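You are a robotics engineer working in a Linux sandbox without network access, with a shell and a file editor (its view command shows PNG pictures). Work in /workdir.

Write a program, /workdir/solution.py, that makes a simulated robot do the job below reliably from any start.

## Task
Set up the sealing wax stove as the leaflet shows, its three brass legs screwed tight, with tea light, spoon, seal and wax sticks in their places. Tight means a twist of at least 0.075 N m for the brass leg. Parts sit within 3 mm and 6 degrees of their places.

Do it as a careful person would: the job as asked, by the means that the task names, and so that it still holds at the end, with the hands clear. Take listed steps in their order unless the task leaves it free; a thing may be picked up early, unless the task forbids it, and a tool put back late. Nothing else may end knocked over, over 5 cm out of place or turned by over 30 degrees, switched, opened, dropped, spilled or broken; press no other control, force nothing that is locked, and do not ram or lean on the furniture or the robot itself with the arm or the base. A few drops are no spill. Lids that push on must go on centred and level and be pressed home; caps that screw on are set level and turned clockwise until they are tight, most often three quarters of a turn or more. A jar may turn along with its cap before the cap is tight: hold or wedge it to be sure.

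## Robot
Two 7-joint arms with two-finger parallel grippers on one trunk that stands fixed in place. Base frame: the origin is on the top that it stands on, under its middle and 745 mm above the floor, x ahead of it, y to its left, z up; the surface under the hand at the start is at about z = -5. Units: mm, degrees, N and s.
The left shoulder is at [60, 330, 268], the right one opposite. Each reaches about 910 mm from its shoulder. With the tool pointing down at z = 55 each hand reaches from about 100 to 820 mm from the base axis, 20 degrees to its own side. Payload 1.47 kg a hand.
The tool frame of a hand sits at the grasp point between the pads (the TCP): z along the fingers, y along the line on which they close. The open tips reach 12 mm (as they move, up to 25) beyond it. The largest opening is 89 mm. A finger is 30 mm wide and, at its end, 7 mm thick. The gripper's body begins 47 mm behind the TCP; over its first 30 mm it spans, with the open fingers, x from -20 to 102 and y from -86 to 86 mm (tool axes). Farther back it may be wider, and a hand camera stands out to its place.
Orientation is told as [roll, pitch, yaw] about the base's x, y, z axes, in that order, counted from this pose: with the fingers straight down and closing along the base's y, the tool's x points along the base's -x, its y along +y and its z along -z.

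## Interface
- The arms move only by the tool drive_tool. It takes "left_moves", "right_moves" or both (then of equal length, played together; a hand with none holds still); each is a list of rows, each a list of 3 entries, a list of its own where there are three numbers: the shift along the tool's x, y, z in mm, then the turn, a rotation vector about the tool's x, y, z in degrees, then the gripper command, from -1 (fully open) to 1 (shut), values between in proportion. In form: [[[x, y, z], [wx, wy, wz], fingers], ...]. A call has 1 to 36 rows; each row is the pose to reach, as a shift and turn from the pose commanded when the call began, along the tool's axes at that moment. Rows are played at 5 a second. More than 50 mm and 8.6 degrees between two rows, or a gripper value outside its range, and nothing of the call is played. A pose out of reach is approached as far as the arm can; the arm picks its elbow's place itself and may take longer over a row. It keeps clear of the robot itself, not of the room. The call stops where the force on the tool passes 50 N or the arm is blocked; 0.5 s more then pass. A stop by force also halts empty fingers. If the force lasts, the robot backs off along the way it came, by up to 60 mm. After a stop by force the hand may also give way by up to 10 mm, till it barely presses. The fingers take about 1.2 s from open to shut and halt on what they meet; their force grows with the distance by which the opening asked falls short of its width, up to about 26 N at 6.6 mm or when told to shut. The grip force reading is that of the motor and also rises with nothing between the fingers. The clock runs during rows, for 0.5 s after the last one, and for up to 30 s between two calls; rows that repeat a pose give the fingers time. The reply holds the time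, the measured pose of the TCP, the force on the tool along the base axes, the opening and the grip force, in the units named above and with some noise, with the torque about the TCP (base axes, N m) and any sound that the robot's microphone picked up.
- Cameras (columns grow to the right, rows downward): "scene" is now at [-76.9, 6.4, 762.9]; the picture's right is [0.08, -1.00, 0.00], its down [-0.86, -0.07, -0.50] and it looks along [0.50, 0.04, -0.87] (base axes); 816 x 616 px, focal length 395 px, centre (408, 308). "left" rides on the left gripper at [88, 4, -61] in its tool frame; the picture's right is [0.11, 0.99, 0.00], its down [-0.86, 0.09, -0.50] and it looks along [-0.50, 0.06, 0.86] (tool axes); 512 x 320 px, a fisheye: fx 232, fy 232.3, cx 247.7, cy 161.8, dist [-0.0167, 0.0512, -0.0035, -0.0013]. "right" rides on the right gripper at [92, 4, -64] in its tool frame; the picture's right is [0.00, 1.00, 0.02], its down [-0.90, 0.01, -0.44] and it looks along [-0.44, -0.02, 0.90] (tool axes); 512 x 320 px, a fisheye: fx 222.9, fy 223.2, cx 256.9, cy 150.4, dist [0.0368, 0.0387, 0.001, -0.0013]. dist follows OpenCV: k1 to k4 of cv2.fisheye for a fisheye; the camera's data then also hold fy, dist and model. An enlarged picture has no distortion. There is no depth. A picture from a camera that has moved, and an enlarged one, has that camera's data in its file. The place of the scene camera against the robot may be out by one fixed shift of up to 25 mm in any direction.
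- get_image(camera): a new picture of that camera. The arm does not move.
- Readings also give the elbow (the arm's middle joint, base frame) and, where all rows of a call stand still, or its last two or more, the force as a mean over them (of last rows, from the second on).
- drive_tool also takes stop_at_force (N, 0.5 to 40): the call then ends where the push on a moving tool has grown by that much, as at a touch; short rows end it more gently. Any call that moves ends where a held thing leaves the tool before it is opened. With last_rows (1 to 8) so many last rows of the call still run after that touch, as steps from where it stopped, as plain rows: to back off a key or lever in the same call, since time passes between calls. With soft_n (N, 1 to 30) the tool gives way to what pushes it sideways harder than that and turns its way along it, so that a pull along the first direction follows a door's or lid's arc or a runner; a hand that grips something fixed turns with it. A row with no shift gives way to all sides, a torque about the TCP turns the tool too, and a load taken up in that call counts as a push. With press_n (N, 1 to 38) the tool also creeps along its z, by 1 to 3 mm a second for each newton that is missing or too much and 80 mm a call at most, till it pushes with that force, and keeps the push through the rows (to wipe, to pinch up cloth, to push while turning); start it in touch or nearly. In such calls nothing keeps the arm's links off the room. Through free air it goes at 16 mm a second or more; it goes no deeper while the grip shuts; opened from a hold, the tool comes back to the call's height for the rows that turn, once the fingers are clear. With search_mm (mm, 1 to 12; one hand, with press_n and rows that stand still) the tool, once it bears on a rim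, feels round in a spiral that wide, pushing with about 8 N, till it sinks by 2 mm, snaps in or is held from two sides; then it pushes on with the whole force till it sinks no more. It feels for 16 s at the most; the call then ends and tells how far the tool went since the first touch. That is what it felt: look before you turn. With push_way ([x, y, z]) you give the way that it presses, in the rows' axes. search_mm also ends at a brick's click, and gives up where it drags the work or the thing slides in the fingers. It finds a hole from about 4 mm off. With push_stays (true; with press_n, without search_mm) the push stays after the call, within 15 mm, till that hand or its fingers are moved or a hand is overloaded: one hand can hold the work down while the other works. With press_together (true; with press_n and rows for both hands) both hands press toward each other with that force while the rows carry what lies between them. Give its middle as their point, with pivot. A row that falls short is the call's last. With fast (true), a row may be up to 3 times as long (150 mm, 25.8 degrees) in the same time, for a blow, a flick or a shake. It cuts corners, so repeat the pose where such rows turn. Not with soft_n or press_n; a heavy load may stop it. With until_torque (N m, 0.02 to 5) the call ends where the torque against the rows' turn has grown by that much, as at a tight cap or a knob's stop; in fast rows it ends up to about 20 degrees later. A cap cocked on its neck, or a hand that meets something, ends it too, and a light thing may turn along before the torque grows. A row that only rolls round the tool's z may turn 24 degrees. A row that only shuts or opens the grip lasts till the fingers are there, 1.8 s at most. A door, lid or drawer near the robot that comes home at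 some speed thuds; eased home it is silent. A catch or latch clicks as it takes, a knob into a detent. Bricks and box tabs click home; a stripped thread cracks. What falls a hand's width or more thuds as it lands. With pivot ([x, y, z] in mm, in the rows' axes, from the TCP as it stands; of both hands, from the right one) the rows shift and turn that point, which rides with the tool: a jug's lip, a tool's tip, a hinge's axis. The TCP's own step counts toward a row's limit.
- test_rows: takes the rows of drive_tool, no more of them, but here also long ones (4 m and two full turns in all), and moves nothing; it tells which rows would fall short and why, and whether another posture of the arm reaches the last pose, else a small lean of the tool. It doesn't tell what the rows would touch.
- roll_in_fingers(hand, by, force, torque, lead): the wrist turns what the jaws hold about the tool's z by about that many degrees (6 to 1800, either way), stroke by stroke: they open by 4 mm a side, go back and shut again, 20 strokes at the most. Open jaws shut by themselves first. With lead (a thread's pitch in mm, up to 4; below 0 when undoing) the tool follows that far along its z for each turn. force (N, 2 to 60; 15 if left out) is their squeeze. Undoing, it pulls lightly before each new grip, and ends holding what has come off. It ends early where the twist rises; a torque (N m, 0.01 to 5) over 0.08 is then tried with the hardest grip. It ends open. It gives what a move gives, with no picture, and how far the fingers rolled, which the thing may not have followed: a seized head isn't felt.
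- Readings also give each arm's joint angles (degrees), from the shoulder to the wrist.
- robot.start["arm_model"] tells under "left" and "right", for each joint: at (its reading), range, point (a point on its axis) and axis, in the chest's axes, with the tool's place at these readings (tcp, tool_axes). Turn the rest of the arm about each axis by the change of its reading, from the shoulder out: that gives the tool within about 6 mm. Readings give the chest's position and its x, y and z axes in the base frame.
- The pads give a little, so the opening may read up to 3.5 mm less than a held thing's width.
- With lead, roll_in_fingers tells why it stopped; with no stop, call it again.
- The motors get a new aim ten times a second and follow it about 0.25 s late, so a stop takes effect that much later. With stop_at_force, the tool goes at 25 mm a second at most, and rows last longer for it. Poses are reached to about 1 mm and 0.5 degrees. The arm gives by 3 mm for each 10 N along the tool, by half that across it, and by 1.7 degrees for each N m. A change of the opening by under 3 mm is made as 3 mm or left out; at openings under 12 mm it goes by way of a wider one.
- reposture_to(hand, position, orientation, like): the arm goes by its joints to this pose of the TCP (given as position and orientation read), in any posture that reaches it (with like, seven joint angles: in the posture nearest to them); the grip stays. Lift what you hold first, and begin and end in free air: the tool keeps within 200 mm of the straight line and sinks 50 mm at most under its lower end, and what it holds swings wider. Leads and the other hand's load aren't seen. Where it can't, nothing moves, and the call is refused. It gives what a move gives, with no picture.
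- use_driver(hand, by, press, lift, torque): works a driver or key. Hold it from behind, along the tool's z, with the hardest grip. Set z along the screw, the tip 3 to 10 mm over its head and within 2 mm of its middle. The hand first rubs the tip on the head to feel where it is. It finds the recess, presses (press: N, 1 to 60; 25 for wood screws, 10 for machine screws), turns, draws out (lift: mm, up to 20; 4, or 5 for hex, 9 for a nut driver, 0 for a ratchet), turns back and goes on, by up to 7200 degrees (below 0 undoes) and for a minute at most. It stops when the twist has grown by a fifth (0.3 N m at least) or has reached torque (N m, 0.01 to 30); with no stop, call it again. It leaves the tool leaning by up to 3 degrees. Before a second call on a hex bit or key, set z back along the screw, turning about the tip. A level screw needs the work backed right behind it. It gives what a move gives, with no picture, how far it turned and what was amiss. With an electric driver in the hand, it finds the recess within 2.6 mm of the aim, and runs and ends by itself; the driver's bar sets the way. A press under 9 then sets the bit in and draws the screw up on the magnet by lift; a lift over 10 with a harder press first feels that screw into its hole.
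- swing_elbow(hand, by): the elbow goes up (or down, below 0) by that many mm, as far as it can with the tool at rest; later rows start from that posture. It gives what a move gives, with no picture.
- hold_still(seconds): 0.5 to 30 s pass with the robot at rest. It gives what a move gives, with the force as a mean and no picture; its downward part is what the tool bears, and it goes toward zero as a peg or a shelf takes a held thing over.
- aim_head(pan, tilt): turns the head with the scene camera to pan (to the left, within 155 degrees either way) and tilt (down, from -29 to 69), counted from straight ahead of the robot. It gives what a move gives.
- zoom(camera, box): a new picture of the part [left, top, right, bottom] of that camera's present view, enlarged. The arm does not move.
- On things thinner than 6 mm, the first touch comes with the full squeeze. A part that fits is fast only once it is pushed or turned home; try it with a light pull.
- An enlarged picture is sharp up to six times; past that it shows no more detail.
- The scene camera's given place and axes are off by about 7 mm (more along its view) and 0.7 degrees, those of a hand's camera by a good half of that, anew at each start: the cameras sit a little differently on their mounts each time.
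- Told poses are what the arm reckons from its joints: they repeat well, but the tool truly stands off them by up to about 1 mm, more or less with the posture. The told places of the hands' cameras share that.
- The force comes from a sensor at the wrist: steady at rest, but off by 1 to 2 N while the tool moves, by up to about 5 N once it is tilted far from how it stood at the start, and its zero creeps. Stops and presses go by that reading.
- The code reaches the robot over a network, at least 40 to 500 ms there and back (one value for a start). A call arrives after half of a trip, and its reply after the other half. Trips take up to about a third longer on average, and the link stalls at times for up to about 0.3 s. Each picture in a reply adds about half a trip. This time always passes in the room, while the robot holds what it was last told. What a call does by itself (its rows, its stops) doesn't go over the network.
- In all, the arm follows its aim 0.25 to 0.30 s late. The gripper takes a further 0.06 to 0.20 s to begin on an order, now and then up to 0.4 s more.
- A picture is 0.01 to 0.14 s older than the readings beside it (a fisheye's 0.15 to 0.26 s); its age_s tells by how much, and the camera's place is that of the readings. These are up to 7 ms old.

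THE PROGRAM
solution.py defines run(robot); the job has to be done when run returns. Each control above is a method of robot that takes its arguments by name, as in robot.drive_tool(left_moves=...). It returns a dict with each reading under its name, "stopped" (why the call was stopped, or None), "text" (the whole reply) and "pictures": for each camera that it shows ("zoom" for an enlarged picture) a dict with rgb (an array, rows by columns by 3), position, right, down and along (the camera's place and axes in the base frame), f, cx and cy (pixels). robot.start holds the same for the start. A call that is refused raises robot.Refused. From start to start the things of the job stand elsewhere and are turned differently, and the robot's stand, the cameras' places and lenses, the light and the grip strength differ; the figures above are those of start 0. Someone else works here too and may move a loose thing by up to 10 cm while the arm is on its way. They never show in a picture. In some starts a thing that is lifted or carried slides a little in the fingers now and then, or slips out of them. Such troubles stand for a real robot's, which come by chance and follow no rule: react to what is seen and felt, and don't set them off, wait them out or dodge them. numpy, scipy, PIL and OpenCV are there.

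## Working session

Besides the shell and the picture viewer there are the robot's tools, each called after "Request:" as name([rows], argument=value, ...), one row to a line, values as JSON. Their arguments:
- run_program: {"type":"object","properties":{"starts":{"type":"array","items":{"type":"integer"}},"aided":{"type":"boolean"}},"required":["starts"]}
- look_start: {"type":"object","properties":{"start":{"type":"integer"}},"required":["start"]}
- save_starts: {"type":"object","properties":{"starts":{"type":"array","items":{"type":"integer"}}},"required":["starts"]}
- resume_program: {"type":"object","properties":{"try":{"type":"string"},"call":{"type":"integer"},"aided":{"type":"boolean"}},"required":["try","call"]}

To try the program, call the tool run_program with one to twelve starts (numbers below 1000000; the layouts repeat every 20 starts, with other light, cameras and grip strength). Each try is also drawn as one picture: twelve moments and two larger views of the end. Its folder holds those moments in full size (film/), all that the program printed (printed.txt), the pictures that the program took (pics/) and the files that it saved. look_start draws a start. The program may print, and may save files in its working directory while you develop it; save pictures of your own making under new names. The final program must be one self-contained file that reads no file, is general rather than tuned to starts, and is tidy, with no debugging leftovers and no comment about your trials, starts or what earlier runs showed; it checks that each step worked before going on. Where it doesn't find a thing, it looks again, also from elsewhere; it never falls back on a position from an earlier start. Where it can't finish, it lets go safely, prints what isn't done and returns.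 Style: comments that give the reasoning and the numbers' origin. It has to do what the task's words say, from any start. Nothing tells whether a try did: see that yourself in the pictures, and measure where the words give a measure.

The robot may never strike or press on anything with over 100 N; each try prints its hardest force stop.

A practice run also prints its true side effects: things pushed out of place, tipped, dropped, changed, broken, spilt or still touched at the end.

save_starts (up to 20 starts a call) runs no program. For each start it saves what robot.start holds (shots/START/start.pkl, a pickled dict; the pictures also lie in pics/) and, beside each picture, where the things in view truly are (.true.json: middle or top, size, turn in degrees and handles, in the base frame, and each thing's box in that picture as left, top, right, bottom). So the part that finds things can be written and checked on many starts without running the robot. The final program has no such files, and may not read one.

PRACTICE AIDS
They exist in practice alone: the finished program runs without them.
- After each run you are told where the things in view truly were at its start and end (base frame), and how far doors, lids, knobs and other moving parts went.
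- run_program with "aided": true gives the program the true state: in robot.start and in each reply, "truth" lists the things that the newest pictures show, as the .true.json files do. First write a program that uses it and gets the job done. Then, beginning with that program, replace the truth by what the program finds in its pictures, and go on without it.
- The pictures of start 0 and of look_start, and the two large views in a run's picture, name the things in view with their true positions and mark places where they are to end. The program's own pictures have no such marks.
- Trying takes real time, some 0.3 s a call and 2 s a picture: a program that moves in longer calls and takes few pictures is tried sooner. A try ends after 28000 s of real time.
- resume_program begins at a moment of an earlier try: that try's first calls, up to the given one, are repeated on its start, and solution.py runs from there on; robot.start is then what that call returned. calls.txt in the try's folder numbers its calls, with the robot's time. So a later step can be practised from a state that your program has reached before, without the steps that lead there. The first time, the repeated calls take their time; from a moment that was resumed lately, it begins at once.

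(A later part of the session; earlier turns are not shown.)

```bash
cd /workdir && cat src/calib.py src/bench.py exp/hooks.py
```

```text
def sized(frame, scale):
    return frame @ np.diag([scale, scale, scale, 1])


USUAL_SCALE = 0.96
USUAL_TOP = 28.0  # the bench lies at about z = -5, the board is 12 mm thick and the base 22


def rough_base(view):
    """The base's frame, to a few centimetres, from the outline of the green board in a scene picture."""
    green = (likeness(view.colours, MATERIALS["mat"]) > 0.7).astype(np.uint8)
    pixels = np.argwhere(cv2.morphologyEx(green, cv2.MORPH_OPEN, np.ones((5, 5))))[:, ::-1]
    points = view.on_level(pixels, USUAL_TOP - 22)[:, :2]
    if len(points) < 2000:
        raise Trouble("the green board is not in view")
    points = points[np.linalg.norm(points - np.median(points, 0), axis=1) < 480]
    (x, y), (a, b), angle = cv2.minAreaRect(points.astype(np.float32))
    yaw = wrap(angle + 90 * (a > b), 180) - 90  # its length runs to the robot's right
    return pose((x, y, USUAL_TOP), rot(Z, yaw)) @ pose((0, -20, 0))


def spot_base(view, guess):
    """The base's frame as one view shows it, near a guess; its marble also sets that camera's white."""
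    base = Base("base", USUAL_SCALE)
    shifts = np.array(list(product(range(-60, 61, 4), range(-120, 121, 4), [0])))
    tried = []
    for yaw in range(-8, 9, 2):
        at = guess @ pose(axes=rot(Z, yaw))
        ratings = rate(base, view, at, shifts, 6) + rate(base, view, at, shifts, 3)
        tried.append((ratings.max(), shifted(at, shifts[ratings.argmax()])))
    at = fit(base, [view], max(tried, key=first)[1], (20, 20, 0.01, 0.01, 0.01, 5), reaches=(10, 8))
    marble = apply(at, list(product((-92, -70, -10, 10, 25), (-42, -30, 30, 42), [0])))
    colours = np.log(sample(view.plain, view.project(marble)[None])[0])
    view.camera.white = np.median(colours - colours[:, 1:2], 0) + np.percentile(colours[:, 1], 80)
    view.balance()
    return at


def calibrate(hand_views, scene_views, guess, top=None):
    """Fit the base's frame and scale together with the mounts of the cameras; gives (frame, scale).

    A hand camera's mount shows in views with the hand turned different ways. Only its place along the fingers does
    not: that needs top, the height of the base as the fingers felt it.
    """
    base, board = Base("base", 1), Board("board", 1)
    views = hand_views + scene_views
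    cameras = list({view.camera: None for view in views})
    spotted = [spot_base(view, guess) for view in views]
    start = pose(np.median([at[:3, 3] for at in spotted[:len(hand_views)]], 0), spotted[0][:3, :3])
    start[2, 3] = start[2, 3] if top is None else top
    scene = scene_views[-1]
    scene_shift = scene.camera.mount[:3, 3] + (start - spotted[-1])[:3, 3] @ scene.told[:3, :3]

    def frame_and_scale(x):
        return shifted(start @ pose(axes=rot(Z, x[3])), x[:3]), USUAL_SCALE + x[4] / 100

    def arrange(x):
        at = sized(*frame_and_scale(x))
        mounts, strays = np.split(x[5:], [6 * len(cameras)])
        for camera, mount in zip(cameras, mounts.reshape(-1, 6)):
            camera.mount = pose(mount[:3] + scene_shift * (camera is scene.camera), from_rotvec(mount[3:]))
        return ([(base, view, shifted(at, stray)) for view, stray in zip(hand_views, strays.reshape(-1, 3))]
                + [(thing, view, at) for view in scene_views for thing in (base, board)])

    # The spreads are the errors that the robot's description gives, the arm's own stray in each posture last.
    spread = ([20, 20, 6 if top is None else 0.01, 3, 4] + [3, 3, 3, 0.3, 0.3, 0.3] * (len(cameras) - 1)
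              + [15, 15, 15, 0.6, 0.6, 0.6] + [0.4] * 3 * len(hand_views))
    x = align(arrange, spread, (14, 10, 7, 5, 3, 2, 1.5, 1.5))
    if min(rate(thing, view, at, [0, 0, 0], 1.0, [])[0] for thing, view, at in arrange(x) if thing is base) < 0.35:
        raise Trouble("the base does not show clearly")
    return frame_and_scale(x)


class Bench:
    """The robot at its bench: what it knows of the things there, and how it looks for them."""

    def __init__(self, robot):
        self.robot, self.readings = robot, dict(robot.start)
        self.arms = [Arm(self, "left"), Arm(self, "right")]
        self.camera = Camera("scene", robot.start["pictures"]["scene"])
        self.things = []

    def call(self, name, **arguments):
        try:
            reply = getattr(self.robot, name)(**arguments)
        except self.robot.Refused as refusal:
            note("REFUSED", name, refusal)  # DEV
            raise Trouble(str(refusal)) from None
        self.readings.update(reply)
        trace(self, name, arguments, reply)  # DEV
        return reply

    def lay_out(self, frame, scale):
        self.base, self.board = Base("base", scale), Board("board", scale)
        self.base.pose = self.board.pose = frame
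        board, base = self.board.solids(), self.base.solids()
        self.floors = [board[0], board[-1], base[0]]
        self.fixed = MAST + FEET + walls(frame @ pose((0, 20 * scale, -22 * scale))) + board + base

    def on_base(self, points):
        """Points of the base's frame, at the kit's scale, in the robot's."""
        return apply(self.base.pose, np.multiply(points, self.base.scale))

    def solids(self, but=None):
        """All that the hand must keep off. Until the parts are known, that is a layer as tall as the tallest."""
        if not self.things:
            return self.fixed + [Solid(self.base.pose, (-600, -400, -40), (600, 200, 60))]
        return self.fixed + [solid for thing in self.known(but) for solid in thing.solids()]

    def known(self, but=None):
        return [thing for thing in self.things if thing.pose is not None and thing is not but]

    def look(self, arm, centre, radius):
        """An enlarged view of a ball, by an arm's camera or, with None, by the scene camera."""
        if arm:
            arm.call("hold_still", seconds=0.5)  # a picture is up to a quarter second older than the readings
        camera = arm.camera if arm else self.camera
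        told = arm.measured() @ arm.bracket if arm else camera_pose(camera.lens)
        reply = self.call("zoom", camera=camera.name, box=camera.box(told, centre, radius))
        return View(reply["pictures"]["zoom"], camera, np.concatenate([each.spheres(False) for each in self.arms]))

    def rest(self):
        """Both arms out of the way; where one blocks the other's way, the other goes first."""
        left, right = self.arms
        try:
            right.rest()
        except Trouble:
            left.rest()
            right.rest()
        left.rest()

    def hover(self, points, unlike=(), distance=205, arms=None, but=None, abeam=0 * Z):
        """Bring a hand's camera to where it sees the points, from another side than the views in unlike."""
        centre, solids, blinds = points.mean(0), self.solids(), self.solids(but)
        options = []
        for arm in arms or self.arms:
            shape, now, other = arm.shape(), arm.measured(), arm.other.spheres(False)[:None if arm.other.held else 0]
            away = unit((centre - arm.chain.point[0]) * [1, 1, 0])
            for yaw, farther, lean in product(range(0, 360, 30), (0, 60, 130), (0, -18, 18)):
                axes = rot(Z, yaw) @ DOWN @ rot(Y, lean - 38 * abeam.any())
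                eye = centre - axes @ arm.bracket[:3, 2] * (distance + farther)
                tool = pose(eye - axes @ arm.bracket[:3, 3], axes)
                if gaps(carried(tool, shape), solids).min() < TRAVEL_MARGIN:
                    continue
                cost = (0.15 * farther + 0.6 * abs(lean) + 0.05 * (centre - arm.chain.point[0]) @ away
                        + 0.02 * np.linalg.norm((tool - now)[:3, 3]) + 2 * np.linalg.norm((tool - now)[:3, :3])
                        - 200 * abs(unit(eye - centre) @ abeam)
                        + 80 * (1 - in_sight(eye, points, other, blinds).mean())
                        + sum(250 * max(0, unit(eye - centre) @ unit(view.eye - centre) - 0.75) for view in unlike))
                options.append((cost, arm, [tool]))
        choice = cheapest(options, lambda arm, way: arm.posture_for(way, arm.shape(), solids))
        if not choice:
            raise Trouble("no hand can look there")
        _, q, arm, way = choice
        arm.other.rest()
        arm.travel(q, way)
        return arm

    def set_up(self):
        """Find the base, calibrate the three cameras on it, and find the parts."""
        view = View(self.camera.lens, self.camera)
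        self.lay_out(spot_base(view, rough_base(view)), USUAL_SCALE)
        self.rest()
        scene = [self.look(None, self.on_base((0, 0, 0)), radius) for radius in (330, 150)]
        self.lay_out(spot_base(scene[0], rough_base(scene[0])), USUAL_SCALE)
        views = []
        for arm in self.arms:
            # Over both ends of the base, or a camera's twist could not be told from the base's.
            for x, distance in ((-70, 205), (70, 205), (0, 270), (0, 205)):
                own = [view for view in views if view.camera is arm.camera]
                self.hover(self.on_base([(x, 0, 0)]), own, distance, [arm])
                views.append(self.look(arm, self.on_base((0, 0, 0)), 135))
        self.lay_out(*calibrate(views, scene, self.base.pose))
        note("calib", self.base.pose[:3, 3], self.base.scale)  # DEV
        self.things = unpack(self.base)
        self.survey()
        top = np.mean([self.feel_base(arm) for arm in self.arms])
        self.lay_out(*calibrate(views, scene, self.base.pose, top))
        note("calib", self.base.pose[:3, 3], self.base.scale)  # DEV
        self.things = unpack(self.base)
        self.survey()
        self.sweep()

    def feel_base(self, arm):
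        """The height of the base's top, by a light touch of the finger tips on a bare corner of it."""
        opening, solids = 14.0, self.solids()
        shape, options = hand_spheres(opening), []
        for place, yaw in product(((-80, -34, 0), (-80, 34, 0), (5, -34, 0), (5, 34, 0)), (0, 180)):
            tool = pose(self.on_base(place) + Z * tip_reach(opening), self.base.pose[:3, :3] @ rot(Z, yaw) @ DOWN)
            room = gaps(carried(shifted(tool, 12 * Z), shape), solids).min()
            options += [(40 - 3 * room, arm, [shifted(tool, 95 * Z), tool])] * int(room > 4)
        choice = cheapest(options, lambda _, way: arm.posture_for(way, shape, solids))
        if not choice:
            raise Trouble("no room to touch the base")
        _, q, _, (above, tool) = choice
        arm.other.rest()
        arm.travel(q, [above, tool])
        arm.drive(opening=opening)
        arm.drive(shifted(tool, 13 * Z), step=10)
        if not arm.touch(shifted(tool, -12 * Z)):
            raise Trouble("the base is not where it was seen")
        top = arm.measured()[2, 3] - tip_reach(arm.opening)
        note("felt", arm.hand, top)  # DEV
        arm.drive(above)
        arm.drive(opening=WIDE)
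        return top

    def lost(self):
        return [thing for thing in self.things if thing.pose is None and all(a.held is not thing for a in self.arms)]

    def taken(self, thing, view, at):
        """Whether what shows at this pose is some other, known part."""
        middle = view.project(apply(at, thing.middle)).tolist()
        for other in self.known(thing):
            if {material for material, _ in other.pieces} & {thing.pieces[0][0]}:
                hull = cv2.convexHull(view.project(apply(other.pose, other.points)).astype(np.float32))
                if cv2.pointPolygonTest(hull, middle, False) > 0:
                    return True
        return False

    def pick_out(self, views):
        """Give each lost part its best pose in these views, the clearest sightings first."""
        kinds = {thing.name: thing for thing in self.lost()}.values()
        sightings = [(rating - kind.sure, kind.name, view, at) for kind in kinds for view in views
                     for rating, at in search(kind, view, self.floors, self.solids(), 3 if type(kind) is Leg else 1)]
        for margin, name, view, at in sorted(sightings, key=first, reverse=True):
            thing = next((thing for thing in self.lost() if thing.name == name), None)
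            if thing and margin > 0.05 and not self.taken(thing, view, at):
                if all(np.linalg.norm(apply(at, thing.middle) - place) > 12 for place in thing.not_at):
                    thing.pose = at
                    judge(self, "found", thing, [view], at, margin + thing.sure)  # DEV

    def survey(self):
        """Look for the lost parts with the scene camera, over the board and the bench round it."""
        self.rest()
        self.pick_out([self.look(None, self.on_base((x, y, 0)), 155) for x in (-310, 0, 310) for y in (-170, 70)])

    def sweep(self):
        """Look for parts that are still lost with the hands' cameras, first where the scene camera cannot see."""
        grid = np.array(list(product(range(-520, 521, 40), range(-380, 161, 40), [-15])))
        points, spheres = self.on_base(grid), np.concatenate([arm.spheres() for arm in self.arms])
        hidden = ~in_sight(camera_pose(self.camera.lens)[:3, 3], points, spheres + [0, 0, 0, 15], self.solids())
        off_board = np.maximum(self.floors[0].distance(points), 0)
        odds = (0.15 + hidden) * np.exp(-off_board / 70) * (points[:, 0] > 0) * (off_board < 200)
        close = np.linalg.norm(points[:, None] - points, axis=-1) < 100
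        for _ in range(24):
            if not self.lost() or not odds.any():
                break
            best = ((close @ odds) * (odds > 0)).argmax()
            try:
                view = self.look(self.hover(points[close[best] & (odds > 0)], distance=290), points[best], 150)
                odds[view.sees(points, self.solids()) & view.inside(view.project(points), 70)] = 0
                self.pick_out([view])
            except Trouble:
                odds[close[best]] *= 0.3
            odds[best] = 0

    def check_others(self, but):
        """Notice from one scene picture whether any other loose part has left its place, and find it again."""
        view = self.look(None, self.on_base((0, -40, 0)), 330)
        for thing in self.known(but):
            solids = self.solids(thing)
            if not thing.done and view.sees(carried(thing.pose, thing.spheres())[:, :3], solids).mean() > 0.8:
                if rating_of(thing, [view], thing.pose, solids, 3) < 0.6 * thing.sure:
                    note("gone", thing.name)  # DEV
                    thing.pose = None
                    self.survey()

    def locate(self, thing):
        """Measure a part's pose, and its neighbours', from two close views."""
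        for _ in range(5):
            if thing.pose is None:
                self.survey()
                self.sweep()
            if thing.pose is None:
                thing.not_at = []
                raise Trouble(f"the {thing.name} is nowhere to be seen")
            solids, points = self.solids(thing), carried(thing.pose, thing.spheres())[:, :3]
            views = []
            for _ in range(2):
                arm = self.hover(points, views, but=thing)
                views.append(self.look(arm, thing.centre, thing.radius + 45))
            found = [triangulate(thing, pair, at, self.floors, solids) for pair in (views, views[::-1])
                     for _, at in search(thing, pair[0], self.floors, solids, 1)]
            found.append(triangulate(thing, views, thing.pose, self.floors, solids))
            found = [(rating, at) for rating, at in found if not self.taken(thing, views[1], at)
                     and thing.plausible(views[1], at) and rating_of(thing, views[1:], at, solids) > 0.7 * thing.sure]
            rating, at = max(found, key=first, default=(0, thing.pose))
            judge(self, "locate", thing, views, at, rating)  # DEV
            if rating < thing.sure:
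                thing.not_at.append(thing.centre)
                thing.pose = None
                self.pick_out([self.look(arm, points.mean(0), 150)])
                continue
            moved, thing.pose = apart(thing, at, thing.pose)[0], at
            if moved > 35:  # it lies at the border of these views
                continue
            for other in self.known(thing):
                if not other.done and np.linalg.norm(other.centre - thing.centre) < thing.radius + 40:
                    rating, at = triangulate(other, views, other.pose, self.floors, self.solids(other))
                    if rating > other.sure and not self.taken(other, views[1], at):
                        other.pose = at
            return
        raise Trouble(f"the {thing.name} does not show clearly")


def cheapest(options, posture_for):
    """(cost, q, arm, way, ...) for the best of the options (cost, arm, way, ...) that its arm has a posture for."""
    found = []
    for cost, arm, way, *more in sorted(options, key=first)[:150]:
        if len(found) > 7 or found and cost > min(map(first, found)) - 2:
            break
        posture = posture_for(arm, way)
        if posture:
            found.append((cost + 0.2 * posture[0], posture[1], arm, way, *more))
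    return min(found, key=first, default=None)


def unpack(base):
    """The parts in the leaflet's order, each with its seat on the base."""
    s = base.scale
    kit = [(Leg("brass leg", s), STOVE_PLACE + place) for place in LEG_PLACES] + [
        (TeaLight("tea light", s), STOVE_PLACE - 8 * Z),
        (Ring("stove ring", s), STOVE_PLACE + 45 * Z),  # on the legs' shoulders
        (Spoon("spoon", s), STOVE_PLACE + 44 * Z),  # its flange on the ring, its handle in the fork
        (Seal("seal", s), SEAL_PLACE - Seal.entry * Z),
        (Stick("red", s), STICK_PLACES[0] - Stick.entry * Z),
        (Stick("blue", s), STICK_PLACES[1] - Stick.entry * Z),
    ]
    for thing, place in kit:
        thing.seat = base.pose @ pose(place * s)
    return [thing for thing, _ in kit]


import pickle,time
np.set_printoptions(precision=2,suppress=True,linewidth=220)
LOG=open('log.txt','w'); SHOTS=[]; KEEP=[]; STATE=dict(n=0,truth={},t0=time.process_time())
def note(*a): print('#%d'%STATE['n'],*['%.2f'%v if isinstance(v,float) else v for v in a],file=LOG,flush=True)
def trace(b,name,kw,r):
    STATE['n']+=1
    if r.get('truth') and name=='zoom': STATE['truth']=r['truth']+[t for t in STATE['truth'] if t['name'] not in {u['name'] for u in r['truth']}]
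    h=kw.get('hand') or ('left' if 'left_moves' in kw else 'right' if 'right_moves' in kw else None)
    extra=[l.split('; the commanded')[0].replace('the force on the tool changed by as much as was asked','touch')[:110] for l in r['text'].split('\n') if not l.startswith(('left_','right_','chest','head pan','time_s','stops so far')) and 'joints allow' not in l]
    if h and 'time_s' in r:
        print('   ',STATE['n'],name[:5],h[0],r['time_s'],r[h+'_position'],r[h+'_orientation'],'F',r[h+'_force'],r[h+'_torque'],'w',r[h+'_grip_width'],r[h+'_gripper_force'],'q7',r[h+'_joint angles'][6],'dq %.0f'%np.abs(np.array(r[h+'_joint angles'])-kw['like']).max() if 'like' in kw else '',extra or '','S' if r['stopped'] else '',file=LOG,flush=True)
    elif name=='hold_still' and any('ound' in l or 'heard' in l for l in extra): print('   ',STATE['n'],extra,file=LOG,flush=True)
def judge(b,tag,t,views,at,rating):
    c=apply(at,Z*8*t.scale if isinstance(t,TeaLight) else t.middle)
    T=[u for u in STATE['truth'] if t.name.split()[0] in u['name'] and t.name.split()[-1] in u['name']]
    e=min(T,key=lambda u:np.linalg.norm(c-u['centre'])) if T else None
    note(f'[{len(SHOTS)}]',tag,t.name,float(rating),c.round(1),'tilt %.1f'%np.degrees(np.arccos(np.clip(at[2,2],-1,1))),*(('err',(c-e['centre']).round(1),'tt',e['tilt']) if e else ()))
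    if tag=='held' and e:
        a=next(a for a in b.arms if a.held); m=Z*8*t.scale if isinstance(t,TeaLight) else t.middle
        note('true slide',(apply(inv(a.measured()),e['centre'])-apply(a.nominal,m)).round(1),'tilt',e['tilt'],'nominal %.1f'%np.degrees(np.arccos(np.clip((a.measured()@a.nominal)[2,2],-1,1))))
    row=[]; solids=b.solids(t)
    for v in views:
        p,_,_=outline(t.off_the_mat() if tag in('held','seated') else t,v,at,110); p=apply(at,p); ok=v.sees(p,solids); px=v.project(p); w=300
        m=(px.min(0)+px.max(0))/2; k=w/2/(np.ptp(px,axis=0).max()*.8)
        im=cv2.warpAffine((255*(v.rgb[:,:,::-1]/255)**.7).astype('u1'),np.array([[k,0,w/2-k*m[0]],[0,k,w/2-k*m[1]]]),(w,w),flags=cv2.INTER_CUBIC)
        for q,o in zip((px-m)*k+w/2,ok): cv2.circle(im,(int(round(q[0])),int(round(q[1]))),1,(255,255,0) if o else (255,0,255),-1)
        cv2.putText(im,f'{len(SHOTS)} {tag} {rating:.2f}',(3,14),0,.5,(0,255,255)); row.append(cv2.imencode('.jpg',im)[1])
    SHOTS.append((tag+' '+t.name,row))
    KEEP.append(dict(tag=tag,i=b.things.index(t),at=at,poses=[u.pose for u in b.things],done=[u.done for u in b.things],base=b.base.pose,s=t.scale,truth=e,grips=[a.grip for a in b.arms],readings={k:v for k,v in b.readings.items() if k.startswith(('left_','right_'))},
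        views=[dict(png=cv2.imencode('.jpg',v.rgb,[1,98,cv2.IMWRITE_JPEG_SAMPLING_FACTOR,cv2.IMWRITE_JPEG_SAMPLING_FACTOR_444])[1],told=v.told,f=v.f,centre=v.centre,arms=v.arms.astype('f4'),cam=(v.camera.name,v.camera.mount,v.camera.white)) for v in views if tag!='found']))
def finish(b):
    note('END',[t.done for t in b.things],'cpu',time.process_time()-STATE['t0'])
    pickle.dump(SHOTS,open('shots.pkl','wb')); pickle.dump(KEEP,open('keep.pkl','wb'))
```

```bash
cd /workdir && cat src/view.py src/parts.py
```

```text
# A colour is (log red/green, log blue/green, log lightness), counted from the marble's white. Each material spans a
# range of these, in light and in the hand's shadow; brass also mirrors the green mat.
MATERIALS = {
    "brass": [(-0.75, 0.42), (-3.0, -0.7), (-3.0, 1.0)],
    "copper": [(0.38, 0.62), (-1.1, -0.35), (-2.2, 0.5)],
    "red wax": [(0.55, 2.0), (-0.5, 0.2), (-2.2, 0.2)],
    "blue wax": [(-0.9, 0.0), (0.17, 1.2), (-2.2, 0.2)],
    "white": [(-0.07, 0.07), (-0.16, 0.08), (-1.2, 0.6)],
    "dark wood": [(0.11, 0.36), (-0.36, 0.0), (-2.2, -0.6)],
    "light wood": [(0.17, 0.34), (-0.6, -0.22), (-1.6, 0.0)],
    "mat": [(-0.8, -0.22), (-0.4, 0.05), (-2.5, -0.3)],
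    "any": [(-np.inf, np.inf)] * 3,
}
MATERIALS = {name: np.array(ranges, np.float32) for name, ranges in MATERIALS.items()}


def likeness(colours, material):
    """1 for colours within the material's range, falling off softly outside it."""
    beyond = np.maximum(np.maximum(material[..., 0] - colours, colours - material[..., 1]), 0)
    return np.exp(-(beyond**2) @ np.float32([0.08, 0.13, 0.25]) ** -2)


def edginess(inner, outer, material):
    """From 0 to 1, how much two colours look like the inside and the outside of an edge of that material."""
    step = np.sqrt((inner - outer) ** 2 @ np.float32([1, 1, 0.3]))
    match = (0.2 + 0.8 * likeness(inner, material)) * (1 - 0.55 * likeness(outer, material))
    return step / (step + 0.15) * np.where(np.isinf(material[..., 0, 0]), 0.85, match)


class Camera:
    """What is found out about a camera: how it truly sits against its told pose, and what white looks like to it."""

    def __init__(self, name, picture):
        self.name, self.lens = name, picture
        self.mount = np.eye(4)
        self.white = np.full(3, np.log(170))

    def box(self, told, centre, radius):
        """The box in the plain picture that holds a ball, with the camera at the told pose."""
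        middle = apply(inv(told @ self.mount), centre)
        local = middle + radius * rot(middle, np.arange(0, 360, 30)) @ unit(np.cross(middle, Y))
        flat = local[:, :2] / np.maximum(local[:, 2:], 1.0)
        if self.lens.get("model") == "fisheye":
            tangent = np.linalg.norm(flat, axis=1, keepdims=True)
            angle = np.arctan(tangent)
            flat = flat / tangent * angle * np.polyval(np.r_[self.lens["dist"][::-1], 1], angle**2)
        pixels = flat * self.lens["f"] + [self.lens["cx"], self.lens["cy"]]
        size = np.array(self.lens["rgb"].shape[1::-1])
        span = np.clip(np.ptp(pixels, axis=0), 104, size)  # a smaller box would be enlarged past its sharpness
        low = np.clip((pixels.min(0) + pixels.max(0) - span) / 2, 0, size - span)
        return [int(v) for v in np.r_[low, low + span]]


class View:
    """A picture without distortion, with its camera's told pose and the spheres of the arms that may hide things."""

    def __init__(self, picture, camera, arms=np.zeros((0, 4))):
        self.rgb, self.camera, self.arms = picture["rgb"], camera, arms
        self.f, self.centre = picture["f"], np.array([picture["cx"], picture["cy"]]) - 0.5
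        self.told = camera_pose(picture)
        self.plain = cv2.GaussianBlur(self.rgb.astype(np.float32), (0, 0), 0.8) + 6  # the offset quiets dark grain
        self.balance()

    def balance(self):
        """Logarithms make a colour's ratios the same in light and in shadow."""
        r, g, b = cv2.split(np.log(self.plain) - self.camera.white.astype(np.float32))
        self.colours = cv2.merge([r - g, b - g, np.maximum(np.maximum(r, g), b)])

    @property
    def pose(self):
        return self.told @ self.camera.mount

    @property
    def eye(self):
        return self.pose[:3, 3]

    def project(self, points):
        t = self.pose
        local = (np.asarray(points, float) - t[:3, 3]) @ t[:3, :3]
        return self.centre + self.f * local[..., :2] / np.maximum(local[..., 2:], 1.0)

    def on_level(self, pixels, height):
        flat = (np.asarray(pixels, float) - self.centre) / self.f
        rays = np.concatenate([flat, np.ones_like(flat[..., :1])], -1) @ self.pose[:3, :3].T
        return self.eye + rays * (height - self.eye[2]) / np.minimum(rays[..., 2:], -1e-3)

    def inside(self, pixels, border=2):
        return ((pixels >= border) & (pixels < np.array(self.rgb.shape[1::-1]) - 1 - border)).all(-1)

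    def scale(self, point):
        """Pixels to the millimetre at a point."""
        return self.f / max((point - self.eye) @ self.pose[:3, 2], 10)

    def sees(self, points, solids=()):
        """Which points lie in the picture with no arm and none of the solids in front of them."""
        return self.inside(self.project(points), 4) & in_sight(self.eye, points, self.arms, solids)

    def edges(self, pixels, inward, materials, reach):
        """The best edge within reach of each pixel, along its normal: (pixels, edginess).

        The materials pick the edge. The plain colours then place it, as logarithms would shift a blurred edge
        toward its darker side.
        """
        def across(image, half):
            return sample(image, pixels[:, None] + inward[:, None] * np.linspace(-half, half, 4 * half + 1)[:, None])

        reach = int(np.clip(reach, 2, 90))
        offsets = np.linspace(-reach, reach, 4 * reach + 1)
        colours = across(self.colours, reach + 2)
        values = edginess(colours[:, 8:], colours[:, :-8], materials[:, None])
        best = (values * (1 - 0.4 * (offsets / reach) ** 2)).argmax(1)
        pixels = pixels + inward * offsets[best, None]
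        plain = across(self.plain, 4)
        profile = np.einsum("nmc,nc->nm", plain, plain[:, -4:].mean(1) - plain[:, :4].mean(1))
        rise = np.maximum(profile[:, 2:] - profile[:, :-2], 1e-3) ** 3
        pixels = pixels + inward * (rise @ np.linspace(-3.5, 3.5, 15) / rise.sum(1))[:, None]
        return pixels, values[np.arange(len(best)), best]


def in_sight(eye, points, spheres, solids=()):
    """Which points have neither a sphere nor a solid between them and the eye."""
    rays, centres = points - eye, spheres[:, :3] - eye
    ahead = unit(rays) @ centres.T
    along = np.clip(ahead, 0, np.linalg.norm(rays, axis=1)[:, None])
    covered = (centres**2).sum(1) - 2 * along * ahead + along**2 < spheres[:, 3] ** 2
    covered &= np.linalg.norm(centres, axis=1) > spheres[:, 3] + 20  # not by the camera's own housing
    steps = np.r_[2:30:2, 30:130:5, 130:900:15]
    probes = points[:, None] - unit(rays)[:, None] * steps[steps < np.linalg.norm(rays[0]) * 0.8][:, None]
    return ~covered.any(1) & (gaps(np.concatenate([probes, 0 * probes[..., :1]], -1), solids, 1.0) > 0).all(1)


def sample(image, pixels):
    """The image's values at pixels (n, m, 2), between the pixel centres too."""
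    return cv2.remap(image, pixels.astype(np.float32), None, cv2.INTER_LINEAR, borderMode=cv2.BORDER_REPLICATE)


def camera_pose(picture):
    axes = np.array([picture["right"], picture["down"], picture["along"]]).T
    return pose(picture["position"], Rotation.from_matrix(axes).as_matrix())


def outline(thing, view, at, count):
    """The edges that the view would show of a thing at a pose: (its own points, inward normals, materials).

    They are the border of its convex pieces taken together, and the whole border of each mark and hole.
    """
    figures, from_above = [], unit(view.eye - apply(at, thing.middle)) @ at[:3, 2] > 0.3
    for material, points in thing.pieces + thing.marks * int(from_above) + thing.holes:
        pixels = view.project(apply(at, points))
        k = cv2.convexHull(pixels.astype(np.float32), returnPoints=False)[:, 0]
        k = np.r_[k, k[0]]
        sides = np.diff(pixels[k], axis=0) + 1e-9
        way = np.r_[0, np.cumsum(np.linalg.norm(sides, axis=1))]
        figures.append((material, points[k], pixels[k[:-1]], unit(sides) @ [[0, 1], [-1, 0]], way))
    spacing = sum(figure[4][-1] for figure in figures) / count
    found = []
    for i, (material, points, _, inward, way) in enumerate(figures):
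        stops = np.arange(spacing / 2, way[-1], spacing)
        points = np.stack([np.interp(stops, way, column) for column in points.T], 1)
        pixels, keep = view.project(apply(at, points)), np.ones(len(stops), bool)
        for j, (_, _, corners, normals, _) in enumerate(figures[:len(thing.pieces)]):
            if j != i < len(thing.pieces):
                keep &= (pixels @ normals.T - (corners * normals).sum(1)).min(1) < -1
        sign = 1 if i < len(figures) - len(thing.holes) else -1
        found.append((points[keep], sign * inward[np.searchsorted(way, stops[keep]) - 1],
                      np.tile(MATERIALS[material], (keep.sum(), 1, 1))))
    return [np.concatenate(column) for column in zip(*found)]


def rate(thing, view, at, shifts, slack, solids=None):
    """How well the thing's edges show, give or take slack mm, at a pose moved by each of the shifts.

    Given solids, edges that they or the arms hide count only a little against it.
    """
    points, inward, materials = outline(thing, view, at, 70 if np.size(shifts) > 3 else thing.detail)
    points = apply(at, points)
    seen = np.ones(len(points), bool) if solids is None else view.sees(points, solids)
    pixels = view.project(points + np.reshape(shifts, (-1, 1, 3)))
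    step = inward * max(slack * view.scale(points[0]), 2.0)
    values = edginess(sample(view.colours, pixels + step), sample(view.colours, pixels - step), materials)
    return (values * view.inside(pixels)) @ seen / (0.8 * seen.sum() + 0.2 * len(seen))


def align(arrange, spread, reaches, solids=()):
    """Find the numbers x, about spread from zero, for which the edges of things best meet those in the pictures.

    arrange(x) gives a list of (thing, view, pose). Each round looks for edges within the next reach (mm) and takes
    a few Gauss-Newton steps in which stray edges count ever less.
    """
    x, spread = np.zeros(len(spread)), np.array(spread, float)
    for reach in reaches:
        sightings = []
        for thing, view, at in arrange(x):
            points, inward, materials = outline(thing, view, at, thing.detail)
            world = apply(at, points)
            scale = view.scale(world.mean(0))
            pixels, values = view.edges(view.project(world), inward, materials, reach * scale)
            weights = np.sqrt(np.clip(2 * values - 0.16, 0, 1) * view.sees(world, solids))
            sightings.append((points, pixels, inward / max(0.6, reach * scale / 5), weights))
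        trust = np.concatenate([sighting[3] for sighting in sightings])

        def misfits(numbers):
            return np.concatenate([((view.project(apply(at, points)) - pixels) * inward).sum(1) for
                                   (_, view, at), (points, pixels, inward, _) in zip(arrange(numbers), sightings)])

        slope = np.array([misfits(x + nudge) - misfits(x - nudge) for nudge in np.eye(len(x)) * 0.005]).T * 100
        for _ in range(4):
            now = misfits(x)
            weights = 0.4 * trust / np.sqrt(1 + now**2)  # neighbouring edge points err together, hence the 0.4
            x = x - np.linalg.lstsq(np.r_[slope * weights[:, None], np.diag(1 / spread)],
                                    np.r_[now * weights, x / spread], rcond=None)[0]
    arrange(x)
    return x


def fit(thing, views, at, spread, solids=(), reaches=(4, 2.5, 1.5, 1), axes=np.eye(3)):
    """The thing's pose near at; spread tells how far it may shift along and turn about the axes.

    An arm stands a little off its told pose, differently in each posture, so each of several views may stray.
    """
    def moved(x):
        middle = apply(at, thing.middle)
        return pose(middle + axes @ x[:3], from_rotvec(axes @ x[3:6])) @ shifted(at, -middle)

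    def arrange(x):
        return [(thing, view, shifted(moved(x), view.told[:3, :2] @ stray))
                for view, stray in zip(views, x[6:].reshape(-1, 2))]

    strays = [0.4 if len(views) > 1 else 0.001] * 2 * len(views)
    return moved(align(arrange, list(spread) + strays, reaches, solids))


def lathe(*profile, at=(0, 0, 0), axes=np.eye(3)):
    """Points of a convex turned shape, from (radius, height) pairs."""
    return np.concatenate([rot(Z, np.arange(0, 360, 6)) @ [r, 0, z] for r, z in profile]) @ axes.T + at


def block(x, y, bottom, top, corner, at=(0, 0, 0)):
    """Points of a box with half sides x and y and rounded upright edges."""
    arcs = lathe((corner, bottom), (corner, top))
    return arcs + np.sign(arcs) * [x - corner, y - corner, 0] + at


ALONG_X = rot(Y, 90)  # lays a shape's z axis along x
LYING = rot(Y, -90)  # lays a thing down with its x axis up


class Thing:
    """A part of the kit in its own frame: the origin is the middle of its underside, z points up when it is seated.

    All sizes were measured in hand camera pictures of the largest kit; a kit's parts all share one scale.
    """
    pieces, marks, holes = [], [], []  # (material, points) of its convex pieces, and of figures on its surface
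    unseen = np.zeros((0, 3))  # more points of its shape, which give no reliable edge
    bulk = []  # (low corner, high corner, round) of the solids that hold it
    balls = None  # spheres that hold it
    heart = (0, 0, 0)  # a point in the first piece, whose colour gives the thing away
    heart_share = 0.4  # how much of the picture round the heart has that colour at least
    sure = 0.5  # the rating of its edges that chance does not reach
    rests = [(np.eye(3), 0)]  # (axes, height of the origin) for each way in which it can lie
    period = 0  # the turn about z after which it looks the same; 0 if round
    width = 0  # between the fingers
    entry = 0  # how far above its seat it first meets the seat's rim or pins
    detail = 160  # edge points in a fit

    def __init__(self, name, scale):
        self.name, self.scale = name, scale
        self.pieces, self.marks, self.holes = ([(material, points * scale) for material, points in figures]
                                               for figures in (self.pieces, self.marks, self.holes))
        self.points = np.concatenate([points for _, points in self.pieces] + [self.unseen * scale])
        self.middle = (self.points.min(0) + self.points.max(0)) / 2
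        self.radius = np.linalg.norm(self.points - self.middle, axis=1).max()
        self.heart, self.width, self.entry = np.multiply(self.heart, scale), self.width * scale, self.entry * scale
        self.pose = None  # where it was last seen
        self.seat = None  # where it belongs
        self.not_at = []  # where a close look showed that it is not
        self.done = False

    @property
    def centre(self):
        return apply(self.pose, self.middle)

    @property
    def upright(self):
        return self.pose[2, 2] > 0.9

    def spheres(self):
        return self.balls * self.scale

    def solids(self):
        return [Solid(self.pose, np.multiply(low, self.scale), np.multiply(high, self.scale), round_)
                for low, high, round_ in self.bulk]

    def plausible(self, view, at):
        return True

    def off_the_mat(self):
        """How it looks in the fingers or in its seat."""
        return self

    def turns(self):
        """The turns about z that leave it alike."""
        return [pose(axes=axes) for axes in rot(Z, np.arange(0, 360, self.period or 15))]

    def clasp(self, point, axes, depth, aside=0.0, pitch=0.0, width=None):
        """(tool pose, width) with the point between the pads, depth mm behind their tips and aside of their middle."""
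        width = width or self.width
        at = pose(np.multiply(point, self.scale), axes @ rot(Y, pitch))
        return at @ pose((-aside, 0, depth - tip_reach(width))), width

    def holds(self):
        """(cost, tool pose in its frame, width, fit for seating) for each way to hold it, short of its turns."""
        raise NotImplementedError

    def side_holds(self, heights, length):
        """Holds on a long thing that lies; a pitched hand need not come down quite level to stand it up."""
        for flip, pitch, height, depth in product((0, 180), (-60, -45, -28, -14, 0, 14, 28, 45, 60), heights, (0, 2)):
            # The pads' lowest corner ends 1.5 mm short of the thing's underside.
            beyond = self.width / 2 - 1.5 - depth
            lean = np.radians(pitch)
            aside = np.clip(-16 * lean / 0.5, -16 + beyond, 16 - beyond)
            depth_in = (beyond - (16 - abs(aside)) * abs(np.sin(lean))) / np.cos(lean)
            cost = abs(height - heights[0]) + 8 * depth + 0.5 * abs(pitch)
            yield cost, *self.clasp((0, 0, height), LYING @ rot(Z, flip), depth_in, aside, pitch), False
        for flip in (90, 270):  # by its ends, where something lies close along its side
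            yield 60, *self.clasp((0, 0, length / 2), LYING @ rot(Z, flip), 3.5, width=length * self.scale), False


class Leg(Thing):
    pieces = [("brass", lathe((7.4, 0), (7.25, 44), (6.4, 45))), ("brass", lathe((2.85, 44), (2.85, 52), (1.6, 54)))]
    marks = [("any", lathe((7.25, 44)))]
    bulk = [((-7.5, -7.5, 0), (7.5, 7.5, 45), True), ((-3, -3, 45), (3, 3, 54), True)]
    balls = beads((0, 0, 6), (0, 0, 47), 8)
    heart, width, entry = (0, 0, 25), 15, 10
    rests = [(LYING, 7.5), (np.eye(3), 0)]

    def holds(self):
        yield 0, *self.clasp((0, 0, 20), DOWN, 0), True  # from above, as it has to be turned about the tool's z
        yield from self.side_holds((28, 20, 36), 54)


class TeaLight(Thing):
    pieces = [("white", lathe((19, 16)))]
    unseen = lathe((19, 0))  # the cup mirrors whatever it stands on
    bulk = [((-19, -19, 0), (19, 19, 17), True)]
    balls = np.c_[rot(Z, np.arange(0, 360, 45)) @ [11, 0, 8], np.full(8, 9)]
    heart, width, entry = (0, 0, 16), 38, 8

    def plausible(self, view, at):
        """Its empty recess has the same outline, but is darker than the marble round it."""
        circles = apply(at, lathe((11, 16), (27, 16)) * self.scale)
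        inner, outer = np.median(sample(view.colours, view.project(circles).reshape(2, -1, 2))[..., 2], 1)
        return inner > outer - 0.3

    def off_the_mat(self):
        return TeaLightWithCup(self.name, self.scale)

    def holds(self):
        for aside in (9, -9):  # off centre, so that the fingers pass between the legs
            yield 5 * (aside < 0), *self.clasp((0, 0, 10), DOWN, 0, aside), True
        for pitch in (0, -30, 30):
            yield 20, *self.clasp((0, 0, 8), DOWN, 2, -pitch / 3.5, pitch), False


class TeaLightWithCup(TeaLight):
    pieces = [("any", lathe((19, 0), (19, 16)))]
    marks = [("any", lathe((19, 16)))]


LEG_PLACES = rot(Z, [180, 60, -60]) @ [35, 0, 0]


class Ring(Thing):
    pieces = [("dark wood", lathe((45, 1.2), (45, 9.3)))]
    holes = [("dark wood", lathe((3.8, 10), at=at)) for at in LEG_PLACES] * 2 + [("dark wood", lathe((17, 10)))]
    unseen = lathe((44, 0), (44, 10), (17, 0), (30, 0))
    bulk = [((-45, -45, 0), (45, 45, 10), True)]
    balls = np.c_[rot(Z, np.arange(0, 360, 15)) @ [39, 0, 5], np.full(24, 7)]
    heart, sure, period, width, entry, detail = (0, 0, 10), 0.25, 120, 87, 9, 300

    def holds(self):
        for yaw in range(15, 120, 30):  # the jaws measure it 3 mm narrower in these directions, just within their span
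            yield 0, *self.clasp((0, 0, 1.5), DOWN @ rot(Z, yaw), 0), True


class Spoon(Thing):
    pieces = [("copper", np.r_[lathe((21, 11), (21, 13))]), ("copper", lathe((13, 0), (16, 11))),
              ("copper", lathe((1.7, 20), (1.7, 46), at=(0, 0, 17), axes=ALONG_X)),
              ("dark wood", lathe((4.6, 46), (5.5, 47), (5.5, 99), (4.6, 100), at=(0, 0, 17.4), axes=ALONG_X))]
    bulk = [((-21, -21, 0), (21, 21, 13), True), ((20, -2, 12), (46, 2, 19), False),
            ((46, -5.7, 11.7), (100, 5.7, 23), False)]
    balls = np.r_[np.c_[rot(Z, np.arange(0, 360, 45)) @ [14, 0, 8], np.full(8, 8)], beads((25, 0, 17), (95, 0, 17), 6)]
    heart, heart_share, sure, period, width, entry = (0, 0, 12), 0.25, 0.42, 360, 11, 11
    rests = [(rot(Y, 8), 1.8), (rot(Y, -2), 0)]  # on its handle's end, or with the handle on a block

    def holds(self):
        for flip, x, pitch, depth in product((0, 180), (61, 56, 75, 88), (0, -8, 8, -25, 25), (4, 2.5)):
            cost = abs(x - 61) + abs(pitch) + 10 * (4 - depth)
            yield cost, *self.clasp((x, 0, 17.4), DOWN @ rot(Z, flip), depth, -pitch / 2.5, pitch), x < 70


class Seal(Thing):
    pieces = [("brass", lathe((12.5, 0.8), (12.5, 9), (6, 12))), ("brass", lathe((6, 11), (6, 22))),
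              ("light wood", lathe((8.1, 21.5), (6.5, 33))),
              ("light wood", lathe((6.5, 33), (10.1, 50), (12.2, 61), (12, 64), (10.2, 73), (8.2, 77), (4, 78.4)))]
    unseen = lathe((12, 0))
    bulk = [((-12.5, -12.5, 0), (12.5, 12.5, 78), True)]
    balls = beads((0, 0, 10), (0, 0, 66), 13.5)
    heart, heart_share, sure, width, entry = (0, 0, 6), 0.15, 0.42, 24, 7
    rests = [(np.eye(3), 0), (LYING, 12.4)]

    def holds(self):
        for pitch, depth, aside in product((0, -25, 25, 50), (13, 6), (0, -9, 9)):
            yield 0.5 * abs(pitch) + 13 - depth + abs(aside), *self.clasp((0, 0, 62), DOWN, depth, aside, pitch), True
        yield from self.side_holds((61, 54, 5), 78)


class Stick(Thing):
    bulk = [((-5.5, -5.5, 0), (5.5, 5.5, 80), False)]
    balls = beads((0, 0, 6), (0, 0, 74), 8)
    heart, sure, period, width, entry = (0, 0, 50), 0.42, 90, 11, 15
    rests = [(np.eye(3), 0), (LYING, 5.5)]

    def __init__(self, colour, scale):
        self.pieces = [(f"{colour} wax", np.r_[block(5.45, 5.45, 0.9, 79, 1), block(4.6, 4.6, 0, 79.8, 1)])]
        super().__init__(f"{colour} wax stick", scale)

    def holds(self):
        for pitch, depth, aside in product((0, -25, 25, 50), (22, 14, 8), (0, -10, 10)):
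            cost = 0.5 * abs(pitch) + 22 - depth + abs(aside)
            yield cost, *self.clasp((0, 0, 80 - depth / 2), DOWN, depth / 2, aside, pitch), True
        yield from self.side_holds((52, 40, 64), 80)


STOVE_PLACE, SEAL_PLACE, STICK_PLACES = np.array([-48, 0, 0]), (78, -28, 0), [(56, 36, 0), (90, 36, 0)]


class Base(Thing):
    """The marble base, counted from the middle of its top; brass rims mark its recesses."""
    pieces = [("white", block(105, 55, -22, 0, 9))]
    marks = [("brass", lathe((22.25, 0), at=STOVE_PLACE)), ("brass", lathe((15.55, 0), at=SEAL_PLACE))]
    marks += [("brass", block(8.4, 8.4, 0, 0, 1.5, at)) for at in STICK_PLACES]
    marks += [("brass", lathe((2.8, 0), (2.8, 7.5), (1.7, 9.5), at=STOVE_PLACE + at)) for at in LEG_PLACES]
    bulk = [((-105, -55, -22), (105, 55, 0), False), ((35.7, -4.3, 0), (44.3, 4.3, 51), True),
            ((36, -10.3, 51), (44, 10.3, 63.5), False)]
    heart, period, detail = (0, 0, 0), 360, 500


class Board(Thing):
    """The green board that the base is fixed on, with its holders and pegs, in the base's frame."""
    pieces = [("mat", block(330, 160, -22, -22, 1, (0, 20, 0)))]
    bulk = [((-330, -140, -40), (330, 180, -22), False),
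            ((155, 55, -22), (205, 105, -8), False), ((265, 65, -22), (275, 95, -8), False)]
    bulk += [((225, y, -22), (305, y + 8.5, -8), False) for y in (-75, -53.5)]
    bulk += [((a, -75, -22), (b, -45, -8), False) for a, b in ((225, 236.5), (249.5, 280.5), (293.5, 305))]
    bulk += [((x - 2.5, -72.5, -22), (x + 2.5, -67.5, -13), True) for x in (-280, -220, -160)]
    bulk += [((-2000, -2000, -200), (2000, 2000, -34), False)]  # the bench top under it


def alike(thing, a, b):
    """The pose that looks like a and lies nearest to b."""
    spin = a[:3, :3].T @ b[:3, :3]
    angle = np.degrees(np.arctan2(spin[1, 0] - spin[0, 1], spin[0, 0] + spin[1, 1]))
    return a @ pose(axes=rot(Z, np.round(angle / thing.period) * thing.period if thing.period else angle))


def apart(thing, a, b):
    """(mm, degrees) between two poses of a thing."""
    a = alike(thing, a, b)
    return np.linalg.norm(apply(a - b, thing.middle)), np.linalg.norm(rotvec(a[:3, :3].T @ b[:3, :3]))


def levels(points, floors, grow=0.0):
    """The height of the highest floor at each point, with the floors' edges moved out by grow."""
    height = np.full(len(points), -99.0)
    for floor in floors:
        over = floor.distance(np.c_[points[:, :2], np.full(len(points), floor.frame[2, 3])]) < grow
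        height = np.maximum(height, np.where(over, floor.top, -99))
    return height


def search(thing, view, floors, solids, count=3):
    """The likeliest poses of a thing that rests on one of the floors, as (rating, pose), the best first.

    Wherever the colour of its heart shows, its outline is tried in every way that it can lie; the best are fitted.
    """
    solids = [solid for solid in solids if solid not in floors]
    scale = view.scale(view.on_level(np.array(view.rgb.shape[1::-1]) / 2, floors[0].top))
    span = min(np.ptp(thing.pieces[0][1][:, 0]), 60)
    share = cv2.blur(likeness(view.colours, MATERIALS[thing.pieces[0][0]]), (int(0.8 * span * scale) + 1,) * 2)
    step = max(int(2.5 * scale), 1)
    seeds = np.argwhere(share[::step, ::step] > thing.heart_share)[:, ::-1] * step
    tried = []
    for (axes, height), floor in product(thing.rests, floors):
        rest = pose(Z * height * thing.scale, axes)
        heart = apply(rest, thing.heart)
        places = view.on_level(seeds, floor.top + heart[2])
        places = places[(levels(places, floors, -6) <= floor.top) & (levels(places, floors, 6) >= floor.top)]
        if len(places):
            places = places[view.sees(places, solids)]
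        period = thing.period if axes[2, 2] > 0.5 else 360
        cells = (places[:, :2] // 50) @ [1, 1000]
        for cell in np.unique(cells):
            group = places[cells == cell]
            for yaw in np.arange(0, period or 1, 6 if thing.radius > 42 else 10):
                at = pose(group.mean(0), rot(Z, yaw)) @ shifted(rest, -heart)
                ratings = rate(thing, view, at, group - group.mean(0), 2.2)
                tried += [(ratings[i], shifted(at, group[i] - group.mean(0))) for i in np.argsort(-ratings)[:2]]
    fitted = []
    for _, at in distinct(thing, tried, 3 * count + 3, 20):
        for doubt, spread in ((0, (10, 10, 0.1, 0.3, 0.3, 15)), (0.06, (10, 10, 1, 6, 6, 15))):  # flat, or leaning
            at = fit(thing, [view], at, spread, solids, (5, 3, 2, 1))
            core = carried(shifted(at, 8 * Z), thing.spheres()) * [1, 1, 1, 0]
            if gaps(core, solids).min() > -3 and thing.plausible(view, at):
                fitted.append((rating_of(thing, [view], at, solids, 1.0) - doubt, at))
    return distinct(thing, fitted, 2 * count, 20)


def distinct(thing, rated, count, degrees):
    """The best few of the (rating, pose) that differ from each other."""
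    kept = []
    for rating, at in sorted(rated, key=first, reverse=True)[:400]:
        if len(kept) < count and not any(np.less(apart(thing, at, b), (10, degrees)).all() for _, b in kept):
            kept.append((rating, at))
    return kept


def rating_of(thing, views, at, solids, slack=0.8):
    return np.mean([rate(thing, view, at, [0, 0, 0], slack, solids)[0] for view in views])


def best_fit(thing, views, starts, spread, solids, axes=np.eye(3)):
    """(rating, pose) of the best fit from several starts, also tried turned about the thing's own axis."""
    def fitted(at):
        at = fit(thing, views, at, spread, solids, (4, 3, 2, 1.2, 0.8), axes)
        return rating_of(thing, views, at, solids), at

    best = max(map(fitted, starts), key=first)
    if thing.period in (90, 120) and spread[5] > 5:
        turned = [best[1] @ pose(axes=axes) for axes in rot(Z, np.arange(6, thing.period - 5, 3))]
        turned.sort(key=lambda at: -rating_of(thing, views, at, solids, 1.2))
        best = max([best, fitted(turned[0]), fitted(turned[2])], key=first)
    return best


def triangulate(thing, views, at, floors, solids):
    """(rating, pose) from several views, given a pose that fits the first but for its height and lean."""
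    middle = apply(at, thing.middle)
    shifts = np.outer(np.arange(-16, 24, 1.5), unit(views[0].eye - middle))
    tried = []
    for lean in product((0, -9, 9), (0, -9, 9), [0]):
        leaning = pose(middle, from_rotvec(lean)) @ shifted(at, -middle)
        ratings = sum(rate(thing, view, leaning, shifts, 1.5) for view in views)
        tried.append((ratings.max(), shifted(leaning, shifts[ratings.argmax()])))
    starts = [at] + [start for _, start in sorted(tried, key=first)[-3:]]
    rating, at = best_fit(thing, views, starts, (8, 8, 8, 8, 8, 15), solids)
    # The floor's height is known better than two views tell it.
    points = apply(at, thing.points)
    above = (points[:, 2] - levels(points, floors)).min()
    if abs(above) < 2.5:
        at = fit(thing, views, shifted(at, -above * Z), (3, 3, 0.01, 0.3, 0.3, 3), solids, (1.5, 1))
    return rating, at
```

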